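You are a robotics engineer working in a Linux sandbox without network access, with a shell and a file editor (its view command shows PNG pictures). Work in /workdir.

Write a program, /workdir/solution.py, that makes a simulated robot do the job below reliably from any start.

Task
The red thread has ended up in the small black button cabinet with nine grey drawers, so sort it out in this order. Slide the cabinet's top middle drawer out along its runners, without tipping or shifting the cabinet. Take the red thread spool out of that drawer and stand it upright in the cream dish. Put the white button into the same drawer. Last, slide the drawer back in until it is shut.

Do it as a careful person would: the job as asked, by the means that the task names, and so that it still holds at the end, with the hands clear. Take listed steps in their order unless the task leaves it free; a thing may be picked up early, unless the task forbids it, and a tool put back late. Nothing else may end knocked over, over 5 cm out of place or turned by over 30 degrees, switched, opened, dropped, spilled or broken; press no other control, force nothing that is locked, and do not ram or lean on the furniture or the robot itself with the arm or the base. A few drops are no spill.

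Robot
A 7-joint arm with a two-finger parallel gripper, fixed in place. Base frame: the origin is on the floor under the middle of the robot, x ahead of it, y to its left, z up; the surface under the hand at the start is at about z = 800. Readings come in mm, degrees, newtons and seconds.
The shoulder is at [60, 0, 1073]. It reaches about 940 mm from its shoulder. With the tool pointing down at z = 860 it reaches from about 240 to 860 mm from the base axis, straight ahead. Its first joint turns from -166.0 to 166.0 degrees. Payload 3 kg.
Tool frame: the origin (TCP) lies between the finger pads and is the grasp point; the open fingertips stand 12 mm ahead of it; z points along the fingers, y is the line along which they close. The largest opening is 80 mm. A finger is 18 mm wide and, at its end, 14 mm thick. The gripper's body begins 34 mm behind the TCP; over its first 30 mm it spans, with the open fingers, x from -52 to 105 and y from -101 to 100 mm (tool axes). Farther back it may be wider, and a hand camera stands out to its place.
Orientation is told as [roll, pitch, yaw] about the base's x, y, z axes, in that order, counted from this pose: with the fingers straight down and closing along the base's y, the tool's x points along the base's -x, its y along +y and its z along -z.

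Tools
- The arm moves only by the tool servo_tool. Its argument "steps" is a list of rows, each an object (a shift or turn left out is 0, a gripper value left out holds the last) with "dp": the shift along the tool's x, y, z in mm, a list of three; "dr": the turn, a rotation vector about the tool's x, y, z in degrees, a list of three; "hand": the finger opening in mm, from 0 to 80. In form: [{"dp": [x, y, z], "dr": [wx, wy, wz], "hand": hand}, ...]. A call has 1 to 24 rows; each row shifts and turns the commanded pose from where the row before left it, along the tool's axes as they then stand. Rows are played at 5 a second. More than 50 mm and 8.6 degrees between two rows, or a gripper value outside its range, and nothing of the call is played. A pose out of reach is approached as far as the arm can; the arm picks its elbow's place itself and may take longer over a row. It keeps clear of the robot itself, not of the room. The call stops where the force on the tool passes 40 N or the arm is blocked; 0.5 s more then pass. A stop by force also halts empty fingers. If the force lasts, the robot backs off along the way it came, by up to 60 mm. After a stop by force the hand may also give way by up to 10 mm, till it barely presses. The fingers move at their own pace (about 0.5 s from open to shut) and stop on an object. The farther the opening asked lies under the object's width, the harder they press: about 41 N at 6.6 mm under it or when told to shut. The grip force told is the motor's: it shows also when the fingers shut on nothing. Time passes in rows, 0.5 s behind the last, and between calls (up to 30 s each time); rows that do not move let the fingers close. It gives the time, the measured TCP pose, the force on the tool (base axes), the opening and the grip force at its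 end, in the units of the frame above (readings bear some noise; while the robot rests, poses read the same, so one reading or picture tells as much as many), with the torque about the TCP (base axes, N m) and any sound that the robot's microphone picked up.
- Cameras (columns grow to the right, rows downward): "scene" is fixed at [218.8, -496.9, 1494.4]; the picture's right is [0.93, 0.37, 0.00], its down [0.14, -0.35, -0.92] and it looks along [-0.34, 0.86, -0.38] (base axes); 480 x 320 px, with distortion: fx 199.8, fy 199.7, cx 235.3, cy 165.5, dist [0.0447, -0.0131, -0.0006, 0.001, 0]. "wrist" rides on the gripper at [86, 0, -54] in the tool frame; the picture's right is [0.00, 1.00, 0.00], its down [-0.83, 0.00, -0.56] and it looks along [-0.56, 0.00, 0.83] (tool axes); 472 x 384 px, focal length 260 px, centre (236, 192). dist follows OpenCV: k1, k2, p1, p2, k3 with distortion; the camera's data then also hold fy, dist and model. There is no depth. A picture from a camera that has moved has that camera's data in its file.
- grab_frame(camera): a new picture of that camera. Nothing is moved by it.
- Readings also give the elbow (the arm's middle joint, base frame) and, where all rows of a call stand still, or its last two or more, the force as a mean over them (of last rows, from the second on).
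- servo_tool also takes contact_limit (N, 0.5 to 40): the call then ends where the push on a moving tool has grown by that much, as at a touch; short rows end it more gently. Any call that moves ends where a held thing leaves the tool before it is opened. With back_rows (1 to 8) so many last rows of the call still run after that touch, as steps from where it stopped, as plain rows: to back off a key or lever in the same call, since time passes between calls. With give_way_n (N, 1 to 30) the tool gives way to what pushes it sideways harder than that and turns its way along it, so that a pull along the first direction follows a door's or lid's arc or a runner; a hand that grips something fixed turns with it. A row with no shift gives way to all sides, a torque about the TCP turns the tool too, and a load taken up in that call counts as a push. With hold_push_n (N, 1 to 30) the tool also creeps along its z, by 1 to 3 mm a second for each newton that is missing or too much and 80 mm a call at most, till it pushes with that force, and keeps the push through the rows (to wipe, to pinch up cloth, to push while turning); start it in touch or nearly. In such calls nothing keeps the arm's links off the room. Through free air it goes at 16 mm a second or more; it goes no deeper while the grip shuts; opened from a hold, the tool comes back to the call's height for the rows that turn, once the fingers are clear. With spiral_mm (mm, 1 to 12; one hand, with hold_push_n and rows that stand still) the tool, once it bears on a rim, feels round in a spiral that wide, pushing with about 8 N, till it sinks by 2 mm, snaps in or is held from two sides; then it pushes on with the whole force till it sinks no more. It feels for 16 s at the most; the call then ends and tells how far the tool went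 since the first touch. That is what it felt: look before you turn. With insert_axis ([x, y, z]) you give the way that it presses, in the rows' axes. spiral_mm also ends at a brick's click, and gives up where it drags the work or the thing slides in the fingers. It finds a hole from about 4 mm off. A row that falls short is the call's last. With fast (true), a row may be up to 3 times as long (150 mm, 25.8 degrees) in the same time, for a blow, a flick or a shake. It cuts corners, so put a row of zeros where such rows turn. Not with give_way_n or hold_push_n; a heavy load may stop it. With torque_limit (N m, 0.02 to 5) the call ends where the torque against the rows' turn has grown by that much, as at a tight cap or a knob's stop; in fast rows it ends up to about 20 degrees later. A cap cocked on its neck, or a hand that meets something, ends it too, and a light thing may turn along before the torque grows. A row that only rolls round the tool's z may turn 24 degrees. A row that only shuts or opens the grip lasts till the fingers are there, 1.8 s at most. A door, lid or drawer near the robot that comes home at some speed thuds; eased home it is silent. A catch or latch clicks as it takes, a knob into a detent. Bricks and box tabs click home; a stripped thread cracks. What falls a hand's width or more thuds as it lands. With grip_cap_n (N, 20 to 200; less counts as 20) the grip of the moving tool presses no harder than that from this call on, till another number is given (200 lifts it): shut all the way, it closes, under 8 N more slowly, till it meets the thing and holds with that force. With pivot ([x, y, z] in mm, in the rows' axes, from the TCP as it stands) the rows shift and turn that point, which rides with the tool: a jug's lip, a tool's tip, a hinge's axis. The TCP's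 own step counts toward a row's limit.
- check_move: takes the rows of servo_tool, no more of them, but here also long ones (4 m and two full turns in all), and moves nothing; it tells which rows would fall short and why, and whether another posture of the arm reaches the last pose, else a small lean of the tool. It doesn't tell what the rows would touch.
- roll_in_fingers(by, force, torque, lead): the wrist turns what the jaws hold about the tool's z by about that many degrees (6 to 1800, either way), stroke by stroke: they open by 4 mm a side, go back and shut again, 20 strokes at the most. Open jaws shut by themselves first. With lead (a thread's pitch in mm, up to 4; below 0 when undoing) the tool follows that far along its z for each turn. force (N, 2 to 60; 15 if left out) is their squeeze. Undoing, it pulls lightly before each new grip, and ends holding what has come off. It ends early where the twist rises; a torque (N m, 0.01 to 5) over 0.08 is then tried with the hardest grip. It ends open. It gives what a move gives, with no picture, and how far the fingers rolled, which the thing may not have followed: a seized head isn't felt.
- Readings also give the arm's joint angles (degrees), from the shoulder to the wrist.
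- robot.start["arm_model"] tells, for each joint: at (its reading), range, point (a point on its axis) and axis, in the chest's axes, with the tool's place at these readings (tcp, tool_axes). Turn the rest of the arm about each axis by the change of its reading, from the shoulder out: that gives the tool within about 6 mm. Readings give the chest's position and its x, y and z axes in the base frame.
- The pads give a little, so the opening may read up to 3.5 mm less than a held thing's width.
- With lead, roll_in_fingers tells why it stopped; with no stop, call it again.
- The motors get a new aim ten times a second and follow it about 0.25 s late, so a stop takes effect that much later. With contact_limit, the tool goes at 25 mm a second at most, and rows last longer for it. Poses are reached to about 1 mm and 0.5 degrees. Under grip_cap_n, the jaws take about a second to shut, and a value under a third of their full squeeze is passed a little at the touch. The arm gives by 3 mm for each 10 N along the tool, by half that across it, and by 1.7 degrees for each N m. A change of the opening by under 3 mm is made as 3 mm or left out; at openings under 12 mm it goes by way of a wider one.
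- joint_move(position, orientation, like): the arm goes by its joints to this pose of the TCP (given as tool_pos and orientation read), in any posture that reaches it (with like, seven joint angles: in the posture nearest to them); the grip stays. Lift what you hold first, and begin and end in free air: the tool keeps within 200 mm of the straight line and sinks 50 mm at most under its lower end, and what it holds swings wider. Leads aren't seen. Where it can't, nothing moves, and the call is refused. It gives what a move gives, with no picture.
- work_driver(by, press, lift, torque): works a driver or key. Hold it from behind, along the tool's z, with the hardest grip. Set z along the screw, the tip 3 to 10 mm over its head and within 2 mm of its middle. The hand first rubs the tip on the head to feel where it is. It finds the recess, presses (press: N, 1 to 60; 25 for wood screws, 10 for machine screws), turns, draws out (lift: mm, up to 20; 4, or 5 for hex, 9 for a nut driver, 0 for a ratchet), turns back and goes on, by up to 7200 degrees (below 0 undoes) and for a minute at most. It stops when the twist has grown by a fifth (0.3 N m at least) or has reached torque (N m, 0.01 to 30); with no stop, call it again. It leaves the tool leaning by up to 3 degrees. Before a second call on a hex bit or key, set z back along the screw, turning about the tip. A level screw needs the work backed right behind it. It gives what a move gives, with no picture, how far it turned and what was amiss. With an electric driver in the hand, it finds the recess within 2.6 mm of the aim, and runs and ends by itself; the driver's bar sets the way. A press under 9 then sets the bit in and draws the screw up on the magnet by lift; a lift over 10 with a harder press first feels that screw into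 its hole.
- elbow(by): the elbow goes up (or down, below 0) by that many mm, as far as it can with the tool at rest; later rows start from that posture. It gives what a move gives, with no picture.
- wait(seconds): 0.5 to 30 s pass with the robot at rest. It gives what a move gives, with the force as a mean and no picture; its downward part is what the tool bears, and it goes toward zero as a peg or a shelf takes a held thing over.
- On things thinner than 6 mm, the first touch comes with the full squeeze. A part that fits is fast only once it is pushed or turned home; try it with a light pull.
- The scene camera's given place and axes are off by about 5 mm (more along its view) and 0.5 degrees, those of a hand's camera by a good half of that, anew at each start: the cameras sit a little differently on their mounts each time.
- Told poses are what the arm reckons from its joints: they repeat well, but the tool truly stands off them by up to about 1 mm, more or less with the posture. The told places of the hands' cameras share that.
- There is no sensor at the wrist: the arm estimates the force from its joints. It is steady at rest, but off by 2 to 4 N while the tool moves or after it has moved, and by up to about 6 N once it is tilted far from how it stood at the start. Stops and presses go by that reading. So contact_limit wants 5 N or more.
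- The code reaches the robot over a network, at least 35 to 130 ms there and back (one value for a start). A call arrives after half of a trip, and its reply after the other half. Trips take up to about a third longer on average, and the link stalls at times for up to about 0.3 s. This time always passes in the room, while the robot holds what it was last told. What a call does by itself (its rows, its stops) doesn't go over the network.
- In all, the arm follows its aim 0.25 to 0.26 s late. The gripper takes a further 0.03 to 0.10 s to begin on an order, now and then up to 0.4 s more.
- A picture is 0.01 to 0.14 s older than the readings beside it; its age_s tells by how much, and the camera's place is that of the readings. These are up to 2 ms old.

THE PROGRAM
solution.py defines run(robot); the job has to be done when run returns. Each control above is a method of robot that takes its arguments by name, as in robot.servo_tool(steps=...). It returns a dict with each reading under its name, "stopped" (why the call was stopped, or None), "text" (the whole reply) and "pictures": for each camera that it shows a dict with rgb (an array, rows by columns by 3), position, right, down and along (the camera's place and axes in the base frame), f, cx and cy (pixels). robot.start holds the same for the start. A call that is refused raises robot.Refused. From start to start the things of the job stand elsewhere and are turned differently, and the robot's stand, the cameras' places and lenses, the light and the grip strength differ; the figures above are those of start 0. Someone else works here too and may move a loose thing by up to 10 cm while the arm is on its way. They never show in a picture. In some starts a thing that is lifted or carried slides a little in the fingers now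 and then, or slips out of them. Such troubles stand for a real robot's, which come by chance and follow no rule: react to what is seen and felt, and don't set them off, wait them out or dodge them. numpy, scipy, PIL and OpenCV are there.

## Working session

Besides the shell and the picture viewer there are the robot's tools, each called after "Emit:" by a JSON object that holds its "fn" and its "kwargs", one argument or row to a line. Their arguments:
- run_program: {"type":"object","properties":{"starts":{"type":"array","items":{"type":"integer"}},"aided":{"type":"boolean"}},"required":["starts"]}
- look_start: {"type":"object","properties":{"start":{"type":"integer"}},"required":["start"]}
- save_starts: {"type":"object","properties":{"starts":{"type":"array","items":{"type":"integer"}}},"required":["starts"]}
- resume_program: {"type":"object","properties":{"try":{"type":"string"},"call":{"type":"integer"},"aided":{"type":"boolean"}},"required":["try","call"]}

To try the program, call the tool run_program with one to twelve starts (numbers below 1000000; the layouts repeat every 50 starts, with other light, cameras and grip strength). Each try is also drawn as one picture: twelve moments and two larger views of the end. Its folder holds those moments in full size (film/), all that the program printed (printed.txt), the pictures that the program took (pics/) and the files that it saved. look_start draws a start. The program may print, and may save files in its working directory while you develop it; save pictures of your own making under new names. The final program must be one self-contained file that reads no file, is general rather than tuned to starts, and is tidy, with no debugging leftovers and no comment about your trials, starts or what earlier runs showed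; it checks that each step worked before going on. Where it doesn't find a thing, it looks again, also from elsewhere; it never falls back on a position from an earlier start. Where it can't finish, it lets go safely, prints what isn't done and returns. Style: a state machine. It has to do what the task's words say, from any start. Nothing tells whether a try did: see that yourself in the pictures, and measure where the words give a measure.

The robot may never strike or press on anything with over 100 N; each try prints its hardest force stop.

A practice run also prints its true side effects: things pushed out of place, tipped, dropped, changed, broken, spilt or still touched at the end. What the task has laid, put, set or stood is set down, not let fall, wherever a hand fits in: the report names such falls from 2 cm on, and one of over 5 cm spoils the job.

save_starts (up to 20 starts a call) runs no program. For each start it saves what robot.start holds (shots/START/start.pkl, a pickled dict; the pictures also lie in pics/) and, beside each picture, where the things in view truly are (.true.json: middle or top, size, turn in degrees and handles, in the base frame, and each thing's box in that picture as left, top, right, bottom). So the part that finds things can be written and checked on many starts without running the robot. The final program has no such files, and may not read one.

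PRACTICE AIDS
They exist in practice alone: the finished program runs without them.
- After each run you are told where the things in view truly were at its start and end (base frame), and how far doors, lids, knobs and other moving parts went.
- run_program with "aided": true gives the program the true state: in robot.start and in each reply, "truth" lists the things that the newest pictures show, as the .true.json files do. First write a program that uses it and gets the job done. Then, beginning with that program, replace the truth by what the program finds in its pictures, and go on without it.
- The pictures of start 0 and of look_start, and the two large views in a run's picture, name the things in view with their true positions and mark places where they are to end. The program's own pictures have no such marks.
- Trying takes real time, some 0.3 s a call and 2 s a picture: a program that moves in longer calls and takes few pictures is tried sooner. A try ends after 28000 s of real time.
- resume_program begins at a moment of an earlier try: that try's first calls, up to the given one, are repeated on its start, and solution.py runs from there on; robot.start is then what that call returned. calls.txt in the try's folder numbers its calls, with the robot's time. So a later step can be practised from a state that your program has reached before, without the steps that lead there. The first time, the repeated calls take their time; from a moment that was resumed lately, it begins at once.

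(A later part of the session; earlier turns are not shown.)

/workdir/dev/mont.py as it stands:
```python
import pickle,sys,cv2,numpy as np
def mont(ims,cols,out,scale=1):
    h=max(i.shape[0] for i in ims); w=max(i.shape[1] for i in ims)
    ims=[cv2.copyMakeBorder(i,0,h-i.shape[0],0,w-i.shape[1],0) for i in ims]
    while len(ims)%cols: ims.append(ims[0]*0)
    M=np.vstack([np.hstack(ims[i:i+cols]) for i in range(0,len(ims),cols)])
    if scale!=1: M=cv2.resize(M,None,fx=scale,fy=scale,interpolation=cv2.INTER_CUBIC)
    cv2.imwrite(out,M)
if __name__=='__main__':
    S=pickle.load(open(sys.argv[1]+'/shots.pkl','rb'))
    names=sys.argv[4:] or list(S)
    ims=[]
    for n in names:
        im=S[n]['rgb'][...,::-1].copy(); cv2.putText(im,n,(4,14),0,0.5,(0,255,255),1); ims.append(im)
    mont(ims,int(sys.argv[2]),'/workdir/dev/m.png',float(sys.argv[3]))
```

```bash
cd /workdir; ls; ls dev dev/src; wc -l dev/src/*; cat dev/build.sh; cat dev/src/a_base.py
```

```text
__pycache__
dev
pics
runs
shots
solution.py
start0
dev:
build.sh
e1.py
e2.py
e3.py
e4.py
e5.py
e6.py
e7.py
geo.py
list.py
m.png
m_scene_0.png
m_scene_16.png
m_scene_32.png
m_wrist_0.png
m_wrist_12.png
m_wrist_24.png
m_wrist_36.png
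mont.py
rec.py
src
t1.py
t10.py
t11.py
t12.py
t2.py
t3.py
t4.py
t5.py
t6.py
t7.py
t8.py
t9.py
x1.py
xlib.py

dev/src:
a_base.py
b_vision.py
c_things.py
d_arm.py
hooks.py
   66 dev/src/a_base.py
  184 dev/src/b_vision.py
  164 dev/src/c_things.py
   66 dev/src/d_arm.py
   31 dev/src/hooks.py
  511 total
#!/bin/bash
# usage: build.sh file... (after a_base)
cd /workdir/dev/src; cat "$@" > /workdir/solution.py; python3 -m py_compile /workdir/solution.py
import copy
import itertools
from collections import Counter, namedtuple
from dataclasses import dataclass, field, replace

import cv2
import numpy as np
from scipy.optimize import least_squares, minimize
from scipy.spatial.transform import Rotation

EX, EY, EZ = np.eye(3)
FINGERS_DOWN = np.diag([-1.0, 1.0, -1.0])

# Sizes of the things, in mm. Cabinet axes: x to the right, y into it, z up, from the foot of its face.
CABINET_HALF, CABINET_DEPTH, CABINET_HEIGHT = 150.0, 160.0, 240.0
COLUMNS, ROWS = (-98.7, 0.0, 98.7), (39.9, 118.6, 197.3)
FRONT_HALF_WIDTH, FRONT_HALF_HEIGHT, FRONT_SET_BACK = 45.5, 35.5, 1.4
HANDLE_HALF, HANDLE_OUT, HANDLE_RISE = 28.0, 26.0, 5.7
DRAWER_WALL, DRAWER_FLOOR, DRAWER_RIM, DRAWER_TRAVEL = 2.2, 166.7, 232.8, 115.0
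DISH_RADIUS, DISH_HEIGHT, DISH_FLOOR, DISH_FLAT = 55.0, 26.0, 6.5, 31.0
SPOOL_RADIUS, SPOOL_HEIGHT, THREAD_RADIUS, FLANGE = 14.0, 43.0, 12.3, 5.7
BUTTON_RADIUS, BUTTON_HEIGHT = 10.75, 4.0
BASKET_HEIGHT, BASKET_FLARE = 135.0, 22.0
SURFACE_GUESS = 800.0

Spool = namedtuple("Spool", "centre axis")
Floor = namedtuple("Floor", "middle reach")


def vec(*values):
    return np.array(values, float)


def unit(v):
    return v / np.maximum(np.linalg.norm(v, axis=-1, keepdims=True), 1e-9)


def turn(axis, degrees):
    return Rotation.from_euler(axis, degrees, degrees=True).as_matrix()


def aim(heading, tilt):
    """Tool axes with the camera facing along the heading and the fingers leaning that way by tilt."""
    return turn("z", heading) @ turn("y", -tilt) @ FINGERS_DOWN


def grid(*axes):
    return np.stack(np.meshgrid(*axes, indexing="ij"), -1).reshape(-1, len(axes))


class Cabinet:
    """The cabinet's place; converts between its axes and the base frame."""

    def __init__(self, x, y, z, yaw):
        self.place = vec(x, y, z, yaw)
        self.foot = vec(x, y, z)
        self.axes = turn("z", yaw)
        self.facing = 90.0 + yaw

    def world(self, points):
        return np.asarray(points, float) @ self.axes.T + self.foot

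    def local(self, points):
        return (np.asarray(points, float) - self.foot) @ self.axes
```

```bash
cd /workdir; cat dev/src/b_vision.py
```

```text
# ---------------------------------------------------------------- vision

class View:
    """One picture of the hand camera, whose told place is corrected by the mount's error."""

    def __init__(self, picture, tcp, tool, opening, mount):
        self.rgb = picture["rgb"].astype(np.float32)
        self.grey = cv2.GaussianBlur(self.rgb.mean(2), (0, 0), 0.6)
        self.pale = cv2.GaussianBlur(self.rgb.min(2), (0, 0), 0.6)
        self.axes = np.array([picture["right"], picture["down"], picture["along"]], float)
        self.position = np.asarray(picture["position"], float) + tool @ mount
        self.focal = picture["f"]
        self.centre = vec(picture["cx"], picture["cy"]) - 0.5
        self.tcp, self.tool, self.opening = tcp, tool, opening
        self.free = np.ones(self.grey.shape, np.uint8)
        for side in (-1, 1):
            pad = grid((-10, 10), side * (opening / 2 + vec(-1, 16)), (-6, 13))
            shank = np.vstack([grid((-11, 11), side * (opening / 2 + vec(7, 17)), (-4,)),
                               grid((-12, 12), side * (opening / 2 + vec(10, 31)), (-21, -32))])
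            self.hide(tcp + pad @ tool.T)
            self.hide(tcp + shank @ tool.T)

    def hide(self, corners):
        pixels = np.clip(self.project(corners), -5000, 5000)
        cv2.fillConvexPoly(self.free, cv2.convexHull(pixels.round().astype(np.int32)), 0)

    def without(self, *things):
        """The same view, less the parts that these convex things (arrays of corners) cover."""
        other = copy.copy(self)
        other.free = self.free.copy()
        for corners in things:
            other.hide(corners)
        return other

    def project(self, points):
        seen = (points - self.position) @ self.axes.T
        return self.focal * seen[..., :2] / np.maximum(seen[..., 2:], 1e-3) + self.centre

    def ray(self, pixels):
        flat = (np.asarray(pixels, float) - self.centre) / self.focal
        return flat @ self.axes[:2] + self.axes[2]

    def at_height(self, pixels, z):
        ray = self.ray(pixels)
        return self.position + ray * (z - self.position[2]) / np.minimum(ray[..., 2:], -1e-6)

    @staticmethod
    def read(image, pixels):
        """The image's values at an array of pixels, rows by columns by 2; zero outside it."""
        return cv2.remap(image, np.clip(pixels, -9, 9999).astype(np.float32), None, cv2.INTER_LINEAR)

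    def shows(self, points):
        return self.read(self.free, self.project(points)) > 0


def line_edge(start, end, bright, count=6):
    """Edge samples along a line: each has a point, a tangent and the direction of the brighter side."""
    share = (np.arange(count)[:, None] + 1.0) / (count + 1)
    start, end = np.asarray(start, float), np.asarray(end, float)
    return np.stack(np.broadcast_arrays(start + share * (end - start), unit(end - start), bright), 1)


def disc_edge(radius, count=48):
    """Edge samples round a bright level disc."""
    angle = np.arange(count) * 2 * np.pi / count
    out = np.stack([np.cos(angle), np.sin(angle), 0 * angle], 1)
    return np.stack([radius * out, np.cross(EZ, out), -out], 1)


def placed(edges, origin, axes=np.eye(3)):
    edges = edges @ axes.T
    edges[:, 0] += origin
    return edges


def edge_profiles(view, edges, reach):
    """For each sample: its pixel, its normal, the steps along that and the relative rise of brightness there."""
    pixel = view.project(edges[:, 0])
    tangent = unit(view.project(edges[:, 0] + 0.1 * edges[:, 1]) - pixel)
    normal = tangent[:, ::-1] * (1, -1)
    normal *= np.sign(np.sum(normal * (view.project(edges[:, 0] + 0.1 * edges[:, 2]) - pixel), 1))[:, None]
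    steps = np.arange(-reach - 1, reach + 1.1, 0.5)
    across = pixel[:, None] + steps[:, None] * normal[:, None]
    profile = sum(view.read(view.grey, across + k * tangent[:, None]) for k in (-1, 0, 1)) / 3
    rise = (profile[:, 4:] - profile[:, :-4]) / (profile.mean(1, keepdims=True) + 12)
    return pixel, normal, steps[2:-2], rise


def fit_edges(view, model, guess, spread, reaches=(6, 3, 2), weakest=0.1, masked=True):
    """Fits model(values) to the picture's edges. Gives the values, the share that agree and how many do."""
    guess, spread = np.asarray(guess, float), np.asarray(spread, float)
    values = guess
    for reach in reaches:
        edges = model(values)
        pixel, normal, steps, rise = edge_profiles(view, edges, reach)
        best = np.argmax(rise * (1 - 0.4 * (steps / reach) ** 2), 1)
        weight = np.maximum(rise, 0) ** 2 * (np.abs(steps - steps[best, None]) < 1.3) + 1e-12
        found = pixel + normal * ((weight @ steps) / weight.sum(1))[:, None]
        seen = np.all((pixel > reach + 1) & (pixel < vec(*view.grey.shape[::-1]) - reach - 2), 1)
        if masked:
            seen &= view.shows(edges[None, :, 0])[0]
        strong = seen & (rise[np.arange(len(best)), best] > weakest)
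        if strong.sum() < 6:
            return guess, 0.0, 0

        def misses(trial):
            return np.sum(normal * (view.project(model(trial)[:, 0]) - found), 1)[strong]

        def cost(trial):
            miss = misses(trial) / (reach / 4)
            return np.concatenate([np.sign(miss) * np.sqrt(np.log1p(miss ** 2)), (trial - guess) / spread])

        values = least_squares(cost, values, x_scale=spread, max_nfev=20).x
    agree = int(np.sum(np.abs(misses(values)) < 1.2))
    return values, agree / seen.sum(), agree


def find_mount_error(view):
    """How far the camera sits from its told place, in tool axes, by the line where pad meets finger."""
    edges, pads, metal = [], [], []
    for side in (-1, 1):
        mirror, out = vec(1, side, 1), view.opening / 2 * EY
        tip, heel, back = (vec((9.5, 8.9, 8.8), (9.5, 9.0, -5.2), (-11, 8.6, -5.2)) + out) * mirror
        edges += [line_edge(tip, heel, side * EY, 10), line_edge(heel, back, side * EY, 10)]
        pads.append((grid((9.5,), (3, 5.5, 8), (-4, 1, 6)) + out) * mirror)
        metal.append((np.vstack([grid((9.5,), (10.2,), (-4, 1, 6)), grid((-6, 0, 6), (10.2,), (-5.2,))]) + out) * mirror)
    edges = np.vstack(edges)
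    shifts = np.arange(-8, 8.1, 0.5)
    errors = grid(shifts, shifts, np.arange(-12, 13, 2)) @ view.axes @ view.tool

    def tones(points):
        return np.log(view.read(view.grey, view.project(view.tcp + (points - errors[:, None]) @ view.tool.T)) + 8)

    contrast = np.minimum(*[tones(light).min(1) - tones(dark).max(1) for light, dark in zip(metal, pads)])
    guess = errors[np.argmax(np.minimum(contrast, 0.5) - np.sum((errors / 40) ** 2, 1))]
    error, share, _ = fit_edges(view, lambda e: placed(edges, view.tcp - view.tool @ e, view.tool),
                                guess, (4, 4, 4), (5, 3, 2), masked=False)
    return error if share > 0.85 else None


def front_edges(column, row):
    corners = [vec(column + a * FRONT_HALF_WIDTH, FRONT_SET_BACK, row + b * FRONT_HALF_HEIGHT)
               for a, b in ((-1, -1), (1, -1), (1, 1), (-1, 1), (-1, -1))]
    return np.vstack([line_edge(a, b, inward) for a, b, inward in zip(corners, corners[1:], (EZ, -EX, -EZ, EX))])


OTHER_FRONTS = np.vstack([front_edges(c, r) for c in COLUMNS for r in ROWS if (c, r) != (COLUMNS[1], ROWS[2])])


def fit_cabinet(view, cabinet, spread, reaches):
    """The cabinet's place by the outlines of the eight drawers that stay shut, and the share that agree."""
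    place, share, count = fit_edges(view, lambda p: placed(OTHER_FRONTS, p[:3], turn("z", p[3])),
                                    cabinet.place, spread, reaches, weakest=0.2)
    return Cabinet(*place), share if count >= 40 else 0.0


def search_cabinet(view):
    """Looks for the pattern of nine light fronts on upright planes all round the camera."""
    cell = 5.0
    across, heights = np.arange(-CABINET_HALF, CABINET_HALF + 1, cell), np.arange(0, CABINET_HEIGHT + 1, cell)
    inside_x = np.clip((FRONT_HALF_WIDTH - np.abs(across[:, None] - COLUMNS).min(1)) / cell, 0, 1)
    inside_z = np.clip((FRONT_HALF_HEIGHT - np.abs(heights[:, None] - ROWS).min(1)) / cell, 0, 1)
    pattern = cv2.GaussianBlur(np.outer(inside_z, inside_x).astype(np.float32), (0, 0), 0.8)
    tone = np.log(view.grey + 15)
    sideways = np.arange(-650, 651, cell)
    looking = np.degrees(np.arctan2(view.axes[2, 1], view.axes[2, 0]))
    hits = []
    for yaw in looking - 90 + np.arange(-70, 71, 7):
        axes = turn("z", yaw)
        plane = sideways[:, None] * axes[:, 0] + heights[:, None, None] * EZ
        for distance in np.arange(100, 720, 8):
            origin = vec(*view.position[:2], SURFACE_GUESS) + distance * axes[:, 1]
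            flat = view.read(tone, view.project(origin + plane))
            flat = np.where(flat > 2, flat, tone.mean()).astype(np.float32)
            match = cv2.matchTemplate(flat, pattern, cv2.TM_CCOEFF)[0] / (pattern.size * pattern.std())
            match = np.minimum(cv2.matchTemplate(flat, pattern, cv2.TM_CCOEFF_NORMED)[0], 4 * match)
            best = int(np.argmax(match))
            hits.append((match[best], Cabinet(*(origin + (sideways[best] + CABINET_HALF) * axes[:, 0]), yaw)))
    hits.sort(key=lambda hit: -hit[0])
    fits = [fit_cabinet(view, cabinet, (20, 20, 5, 8), (5, 4, 3, 2)) for _, cabinet in hits[:5]]
    cabinet, share = max(fits, key=lambda fit: fit[1])
    return cabinet if share > 0.7 else None
```

```bash
cd /workdir; cat dev/src/c_things.py
```

```text
def measure_drawer(view, cabinet):
    """How far the top middle drawer is out, or None: by its front when nearly shut, else by its rim."""
    def fitted(edges, guess):
        (out,), _, count = fit_edges(view, lambda v: placed(edges, cabinet.world(-v[0] * EY), cabinet.axes),
                                     [guess], [10], (4, 2), weakest=0.08)
        return out, count / len(edges)

    out, share = fitted(front_edges(COLUMNS[1], ROWS[2]), 0.0)
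    if share > 0.72:
        return max(out, 0.0)
    inner, wall = FRONT_HALF_WIDTH - DRAWER_WALL, DRAWER_WALL
    rim = line_edge((-inner, wall, DRAWER_RIM), (inner, wall, DRAWER_RIM), -EY, 12)

    def rating(out):
        sides = [line_edge((s * inner, wall, DRAWER_RIM), (s * inner, min(out, 45), DRAWER_RIM), s * EX) for s in (-1, 1)]
        edges = placed(np.vstack([rim] + sides), cabinet.world(-out * EY), cabinet.axes)
        rise = edge_profiles(view, edges, 1.5)[3].max(1)
        return rise[:12].clip(0.01, 0.6).prod() ** (1 / 12) * (0.08 + np.median(rise[12:]).clip(0, 0.2))

    guess = max(np.arange(4.5, DRAWER_TRAVEL + 3, 1.5), key=rating)
    out, share = fitted(rim, guess)
    return out if share > 0.7 and rating(guess) > 0.02 else None


def level_map(centre, reach, cell, axes=np.eye(3)):
    steps = np.arange(-reach, reach + cell / 2, cell)
    return centre + grid(steps, steps, (0,)).reshape(len(steps), len(steps), 3) @ axes.T


def find_disc(view, around, reach, radius, band, faintest):
    """The middle of the best pale disc of that radius, level with and near the given point, or None."""
    points = level_map(around, reach + radius + band, band / 2)
    tone = np.where(view.shows(points), np.log(view.read(view.pale, view.project(points)) + 10), np.nan)
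    contrasts = []
    for way in disc_edge(2 / band, 16)[:, 0, :2]:
        inside, outside = (np.roll(tone, np.round(-r * way).astype(int), (0, 1)) for r in (radius - band, radius + band))
        contrasts.append(np.clip(inside - outside, -0.5, 0.9))
    contrasts = np.sort(np.nan_to_num(contrasts, nan=0.1), 0)
    rating = np.where(np.linalg.norm(points - around, axis=2) <= reach, contrasts[1:12].mean(0), -1)
    outline = disc_edge(radius)
    for _ in range(4):
        best = np.unravel_index(np.argmax(rating), rating.shape)
        if rating[best] < faintest:
            break
        (x, y, size), share, count = fit_edges(view, lambda v: placed(outline, (v[0], v[1], around[2]), v[2] * np.eye(3)),
                                               (*points[best][:2], 1.0), (band, band, 0.05), (5, 3, 2.5), weakest=0.06)
        if share > 0.6 and count >= 18 and abs(size - 1) < 0.12:
            return vec(x, y, around[2])
        rating[np.linalg.norm(points - points[best], axis=2) < radius] = -1
    return None


def spool_parts(origin, rays, spool):
    """Which of these rays meet the spool's thread first, and which one of its flanges."""
    height, climb = (origin - spool.centre) @ spool.axis, rays @ spool.axis + 1e-9
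    offset, flat = origin - spool.centre - height * spool.axis, rays - np.outer(climb, spool.axis)
    a, b = np.sum(flat ** 2, 1), flat @ offset

    def distance(radius, low, high):
        square = b ** 2 - a * (offset @ offset - radius ** 2)
        root, ends = np.sqrt(np.maximum(square, 0)), ((low - height) / climb, (high - height) / climb)
        near, far = np.maximum((-b - root) / a, np.minimum(*ends)), np.minimum((root - b) / a, np.maximum(*ends))
        return np.where((square > 0) & (near < far), near, np.inf)

    end, neck = SPOOL_HEIGHT / 2, SPOOL_HEIGHT / 2 - FLANGE
    thread = distance(THREAD_RADIUS, -neck, neck)
    flange = np.minimum(distance(SPOOL_RADIUS, neck, end), distance(SPOOL_RADIUS, -end, -neck))
    return thread < flange, flange < thread


def redness(view):
    """How much redder than its surroundings each pixel is, from -1 (not) to 1 (clearly)."""
    rgb = cv2.GaussianBlur(view.rgb, (0, 0), 0.7) + 6
    ratio = np.log(rgb[..., 0] / rgb[..., 1:].max(2))
    around = cv2.medianBlur((np.clip(ratio, 0, 0.45) * 255).astype(np.uint8), 71) / np.float32(255)
    return np.clip((ratio - around - 0.38) / 0.15, -1, 1)


class SpoolPatch:
    """The part of a picture round a point, to hold spool poses against."""

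    def __init__(self, view, red, point):
        size = 36 * view.focal / ((point - view.position) @ view.axes[2])
        span = np.linspace(-size, size, 70)
        pixels = (view.project(point) + grid(span, span))[None]
        self.origin, self.rays = view.position, view.ray(pixels[0])
        self.free, self.colours = view.read(view.free, pixels)[0] > 0, view.read(view.rgb, pixels)[0]
        self.red = np.maximum(view.read(red, pixels)[0], np.where(self.free, -1, 0))

    def fit(self, model, guesses):
        def misfit(values):
            return -self.red[spool_parts(self.origin, self.rays, model(values))[0]].sum()

        start = np.asarray(min(guesses, key=misfit), float)
        simplex = start + np.vstack([0 * start, 2 * np.eye(len(start))])
        return model(minimize(misfit, start, method="Nelder-Mead",
                              options={"initial_simplex": simplex, "xatol": 0.15, "fatol": 2}).x)

    def agreement(self, spool):
        """The overlap of the red with the spool's thread, from 0 to 1; 0 where its flanges aren't pale."""
        thread, flange = spool_parts(self.origin, self.rays, spool)
        both, flange = thread & (self.red > 0), flange & self.free
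        if both.sum() < 20 or not flange.any():
            return 0.0
        if np.quantile(self.colours[flange].min(1), 0.6) < 0.65 * np.median(self.colours[both, 0]):
            return 0.0
        return both.sum() / np.sum((thread & self.free) | (self.red > 0))


def find_spool(view, floors):
    """The spool, standing or lying on one of these floors, or None. A standing one is placed by its flange."""
    red, rated = redness(view), [(0.55, None)]
    count, _, stats, middles = cv2.connectedComponentsWithStats((red > 0).astype(np.uint8))
    for blob, (middle, reach) in itertools.product(range(1, count), floors):
        x, y, z = spot = view.at_height(middles[blob], middle[2] + SPOOL_RADIUS)
        area = stats[blob, cv2.CC_STAT_AREA] * ((spot - view.position) @ view.axes[2] / view.focal) ** 2
        if not 30 < area < 1600 or np.linalg.norm((spot - middle)[:2]) > reach:
            continue
        patch, offsets = SpoolPatch(view, red, spot), (0, -4, 4, -8, 8)
        lying = patch.fit(lambda v: Spool(vec(v[0], v[1], z), turn("z", 5 * v[2])[:, 0]), grid((x,), (y,), range(0, 36, 3)))
        standing = patch.fit(lambda v: Spool(vec(*v, middle[2] + SPOOL_HEIGHT / 2), EZ), vec(x, y) + grid(offsets, offsets))
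        rated += [(patch.agreement(spool), spool) for spool in (lying, standing)]
        rise = (SPOOL_HEIGHT / 2 - 2.5) * EZ
        flange = find_disc(view, standing.centre + rise, 12, SPOOL_RADIUS, 3, 0.15)
        if flange is not None:
            rated.append((patch.agreement(Spool(flange - rise, EZ)) + 0.45, Spool(flange - rise, EZ)))
    return max(rated, key=lambda pair: pair[0])[1]


def find_held_spool(view, expected):
    """The spool's place in tool axes, starting from where it is expected between the fingers, or None."""
    def model(v):
        centre, axis = expected.centre + vec(v[0], 0, v[1]), turn("y", 3 * v[2]) @ expected.axis
        return Spool(view.tcp + view.tool @ centre, view.tool @ axis)

    patch = SpoolPatch(view, redness(view), model((0, 0, 0)).centre)
    spool = patch.fit(model, grid(*[(0, -5, 5)] * 3))
    return Spool((spool.centre - view.tcp) @ view.tool, spool.axis @ view.tool) if patch.agreement(spool) > 0.7 else None


def map_surface(view, cabinet):
    """The bare spots of the top in front of the cabinet, each with its room, and boxes round baskets."""
    cell = 2.5
    points = level_map(cabinet.world((0, -150, 0)), 350, cell, cabinet.axes)
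    local = cabinet.local(points)
    body = cabinet.world(grid((-CABINET_HALF, CABINET_HALF), (0, CABINET_DEPTH), (0, CABINET_HEIGHT)))
    seen = view.without(body).shows(points)
    red, green, blue = np.log(cv2.GaussianBlur(view.read(view.rgb, view.project(points)), (0, 0), 1.2) + 6).transpose(2, 0, 1)
    before = seen & (np.abs(local[..., 0]) < CABINET_HALF) & (local[..., 1] > -220)
    warmth, yellow, light = (part - np.median(part[before]) for part in (red - green, green - blue, green))
    bare = seen & (np.abs(warmth) < 0.13) & (np.abs(yellow) < 0.12) & (np.abs(light) < 0.6)
    bare = cv2.medianBlur(bare.astype(np.uint8), 5)
    room = cv2.distanceTransform(bare, cv2.DIST_L2, 5) * cell
    spots = np.concatenate([points, room[..., None]], 2)[::8, ::8].reshape(-1, 4)

    wicker = cv2.morphologyEx((seen & (yellow > 0.17) & (light < 0.3)).astype(np.uint8), cv2.MORPH_CLOSE, np.ones((7, 7)))
    count, labels = cv2.connectedComponents(cv2.morphologyEx(wicker, cv2.MORPH_OPEN, np.ones((9, 9))))
    baskets = []
    for foot in (local[labels == k] for k in range(1, count)):
        if len(foot) * cell ** 2 > 5000:
            baskets.append((foot.min(0) - BASKET_FLARE, foot.max(0) + vec(BASKET_FLARE, BASKET_FLARE, BASKET_HEIGHT)))
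    return spots[spots[:, 3] > 20], baskets
```

```bash
cd /workdir; cat dev/src/d_arm.py; cat dev/src/hooks.py; cat dev/t3.py; cat dev/x1.py; cat dev/rec.py
```

```text
# ---------------------------------------------------------------- the arm

def between(start, end, step, swing):
    """Poses from start (left out) to end, at most step mm and swing degrees apart."""
    (p0, r0), (p1, r1) = start, end
    twist = Rotation.from_matrix(r0.T @ r1).as_rotvec()
    count = int(np.ceil(max(np.linalg.norm(p1 - p0) / step, np.degrees(np.linalg.norm(twist)) / swing, 1e-6)))
    return [(p0 + (p1 - p0) * k / count, r0 @ Rotation.from_rotvec(twist * k / count).as_matrix())
            for k in range(1, count + 1)]


class Arm:
    """Keeps the commanded pose and the newest readings, and turns poses into rows."""

    def __init__(self, robot):
        self.robot = robot
        self.mount = np.zeros(3)
        self.note(robot.start)
        self.pose = (self.tcp, self.tool)

    def note(self, reply):
        self.tcp = vec(*reply["tool_pos"])
        self.tool = turn("xyz", reply["orientation"]) @ FINGERS_DOWN
        self.force = vec(*reply["contact_force"])
        self.joints = vec(*reply["joint angles"])
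        self.opening = reply["opening"]
        self.stopped = reply["stopped"]

    def play(self, poses, openings, **limits):
        """Plays one row for each pose. False if the robot stopped on the way."""
        rows = []
        for (p, r), opening in zip(poses, openings):
            p0, r0 = self.pose
            rows.append({"dp": (r0.T @ (p - p0)).tolist(),
                         "dr": Rotation.from_matrix(r0.T @ r).as_rotvec(degrees=True).tolist()})
            if opening is not None:
                rows[-1]["hand"] = float(opening)
            self.pose = (p, r)
        for first in range(0, len(rows), 24):
            self.note(self.robot.servo_tool(steps=rows[first:first + 24], **limits))
            if self.stopped:
                self.pose = (self.tcp, self.tool)
                return False
        return True

    def follow(self, waypoints, opening=None, step=45.0, **limits):
        poses = [pose for a, b in zip([self.pose] + waypoints, waypoints) for pose in between(a, b, step, 8.0)]
        return self.play(poses, [opening] * len(poses), **limits)

    def go(self, point, tool=None, **options):
        return self.follow([(point, self.pose[1] if tool is None else tool)], **options)

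    def shift(self, by, **options):
        return self.go(self.pose[0] + by, **options)

    def grip(self, opening):
        self.play([self.pose], [opening])
        return self.opening

    def view_of(self, reply):
        return View(reply["pictures"]["wrist"], self.tcp, self.tool, self.opening, self.mount)

    def look(self):
        return self.view_of(self.robot.grab_frame(camera="wrist"))



# ======== development hooks ========
import pickle as _pk, builtins as _bi, time as _tm
def dbg(*a):
    with open('log.txt','a') as f: _bi.print(*[np.round(x,1).tolist() if isinstance(x,np.ndarray) else (round(x,2) if isinstance(x,float) else x) for x in a],file=f)
class _Spy:
    def __init__(s,robot):
        s.r=robot; s.start=robot.start; s.Refused=robot.Refused; s.last=robot.start; s.rec=[]; s.n=0; s.truth=robot.start.get('truth')
        s.keep('start',{},robot.start)
    def keep(s,name,kw,rep):
        if 'tool_pos' in rep: s.last=rep
        d={k:s.last.get(k) for k in ('t','tool_pos','orientation','contact_force','torque','opening','joint angles','elbow')}
        d.update(call=s.n,name=name,kw=kw,stopped=rep.get('stopped'),truth=rep.get('truth'),text=rep.get('text'))
        if rep.get('truth'): s.truth=rep['truth']
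        pics=rep.get('pictures') or {}
        if 'wrist' in pics: d['picture']=pics['wrist']
        if name=='start': d['arm_model']=rep.get('arm_model')
        with open('rec.pkl','ab') as f: _pk.dump(d,f)
        if name not in('start','grab_frame'):
            snd=[l for l in (rep.get('text') or '').split('\n') if 'sound' in l or 'heard' in l]
            dbg('  #%d'%s.n,name[:5],d['t'],d['tool_pos'],[round(a) for a in d['orientation']],'F',d['contact_force'],'op',d['opening'],'q',[round(a) for a in d['joint angles']],(d['stopped'] or '')[:70],*snd)
        elif name=='grab_frame': dbg('  #%d'%s.n,'picture')
    def __getattr__(s,name):
        def f(**kw):
            rep=getattr(s.r,name)(**kw); s.n+=1; s.keep(name,kw,rep); return rep
        return f
_run=run
def run(robot):
    try: _run(_Spy(robot))
    except Exception:
        import traceback; dbg(traceback.format_exc()); print('CRASH',traceback.format_exc()[-600:])
exec(open('/workdir/dev/rec.py').read())
class K:
    def __init__(s,m,chest):
        s.at=np.radians(m['at']); s.pt=np.array(m['point'])+chest; s.ax=unit(np.array(m['axis'])); s.tcp=np.array(m['tcp'])+chest; s.tool=np.array(m['tool_axes']).T
    def fk(s,q):
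        R=np.eye(3); t=np.zeros(3); P=[];A=[]
        Rs=Rotation.from_rotvec(s.ax*(q-s.at)[:,None]).as_matrix()
        for p,a,r in zip(s.pt,s.ax,Rs):
            P.append(R@p+t);A.append(R@a); t=t+R@(p-r@p); R=R@r
        return np.array(P),np.array(A),R@s.tcp+t,R@s.tool
    def step(s,q,p,R,W,it=2):
        for _ in range(it):
            P,A,tcp,T=s.fk(q)
            J=np.hstack([np.cross(A,tcp-P)/1000,A*0.3]).T
            e=np.concatenate([(p-tcp)/1000,0.3*Rotation.from_matrix(R@T.T).as_rotvec()])
            q=q+W@J.T@np.linalg.solve(J@W@J.T+1e-5*np.eye(6),e)
        return q
for st in (5,4,45):
  r=load(f'runs/011_start{st}')
  k=K(r[0]['arm_model'],vec(0,0,1073.2))
  prev=r[0]
  for d in r[1:]:
    if d['name']!='servo_tool': continue
    q=np.radians(prev['joint angles'])
    P,A,tcp,T=k.fk(q); pose=(tcp,T)
    for row in d['kw']['steps']:
        pose=(pose[0]+pose[1]@row['dp'],pose[1]@Rotation.from_rotvec(row['dr'],degrees=True).as_matrix())
        q=k.step(q,*pose,np.eye(7))
    print(np.round(d['joint angles']),np.round(np.degrees(q)-d['joint angles']),np.round(tcp-prev['tool_pos'],1))
    prev=d
def run(robot):
    arm=Arm(robot)
    arm.mount=find_mount_error(arm.view_of(robot.start)); dbg('mount',arm.mount)
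    cab,sh,h=search_cabinet(arm.view_of(robot.start)); dbg('start',cab.place,sh,float(h))
    spot=vec(*(420*unit(arm.tcp[:2])),1280)
    best=(cab,sh)
    for head in (60,120):
        arm.go(spot,aim(head,0)); cab,sh,h=search_cabinet(arm.look()); dbg('scan',head,cab.place,sh,float(h))
        if sh>best[1]: best=(cab,sh)
    cab=best[0]
    if best[1]>0.6:
        arm.go(cab.world((0,-190,350)),aim(cab.facing,-8)); v=arm.look(); cab,sh=fit_cabinet(v,cab,(10,10,5,3),(6,4,2)); dbg('over',cab.place,sh,find_mount_error(v)+arm.mount)
        arm.go(cab.world((0,-110,270)),aim(cab.facing,20)); v=arm.look(); cab,sh=fit_cabinet(v,cab,(10,10,5,3),(6,4,2)); dbg('near',cab.place,sh,find_mount_error(v)+arm.mount)
        R=aim(cab.facing,35)
        arm.go(cab.world((0,-15,203))-60*R[:,2],R,opening=68); v=arm.look(); cab,sh=fit_cabinet(v,cab,(10,10,5,3),(6,4,2)); dbg('pre',cab.place,sh,find_mount_error(v)+arm.mount)
        arm.go(cab.world((0,-170,130)),R,opening=80); v=arm.look()
        arm.go(cab.world((40,-110,60)),R,opening=40); v=arm.look()
        arm.follow([(cab.world((0,-200,130)),R),(cab.world((0,-200,150)),aim(cab.facing,0))]); v=arm.look()
        arm.go(cab.world((-60,-170,300)),aim(cab.facing-40,0),opening=80); v=arm.look()
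    arm.go(vec(250,400,1300),aim(90,20)); arm.go(vec(250,400,1400),aim(110,60))
import pickle,glob,sys,time,json,os
sys.path.insert(0,'/workdir/dev')
_src=''.join(open(f).read() for f in sorted(glob.glob('/workdir/dev/src/[a-g]_*.py')))
exec(_src)
from mont import mont
def load(d):
    out=[]
    with open(d+'/rec.pkl','rb') as f:
        while True:
            try: out.append(pickle.load(f))
            except EOFError: break
    return out
def rot_of(o): return turn('xyz',o)@FINGERS_DOWN
def rview(d,m=np.zeros(3)): return View(d['picture'],np.array(d['tool_pos']),rot_of(d['orientation']),d['opening'],m)
def startview(s,m=np.zeros(3)):
    d=pickle.load(open(f'/workdir/shots/{s}/start.pkl','rb'))
    return View(d['pictures']['wrist'],np.array(d['tool_pos']),rot_of(d['orientation']),d['opening'],m)
def shotview(c,m=np.zeros(3)): return View(c,c['tool_pos'],c['R'],c['opening'],m)
def draw(v,edges=None,scale=2,col=(0,255,0),im=None,tag=None):
    if im is None: im=cv2.resize(v.rgb[...,::-1].astype(np.uint8),None,fx=scale,fy=scale,interpolation=cv2.INTER_CUBIC)
    if edges is not None:
        edges=np.asarray(edges,float)
        for p in v.project(edges[:,0] if edges.ndim==3 else edges.reshape(-1,3)):
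            if np.abs(p).max()<3000: cv2.circle(im,tuple(((p+0.5)*scale*16-8).astype(int)),14,col,-1,cv2.LINE_AA,4)
    if tag: cv2.putText(im,str(tag),(4,14),0,0.5,(0,255,255),1)
    return im
def truecab(s):
    for c in ['scene','wrist']:
        for t in json.load(open(f'/workdir/shots/{s%50}/pics/000_{c}.true.json'))['things']:
            if 'top centre' in t['name']:
                if 'handles' in t: return Cabinet(t['handles'][0][0],t['handles'][0][1]+22,800,0)
                r=Cabinet(t['top'][0],t['top'][1]-57,800,0)
    return r
def runviews(d):
    s=int(d.split('start')[1]); R=[r for r in load(d) if 'picture' in r]
    es=[find_mount_error(rview(r)) for r in R[:4]]; m=np.median([e for e in es if e is not None],0)
    return s,R,[rview(r,m) for r in R]
```

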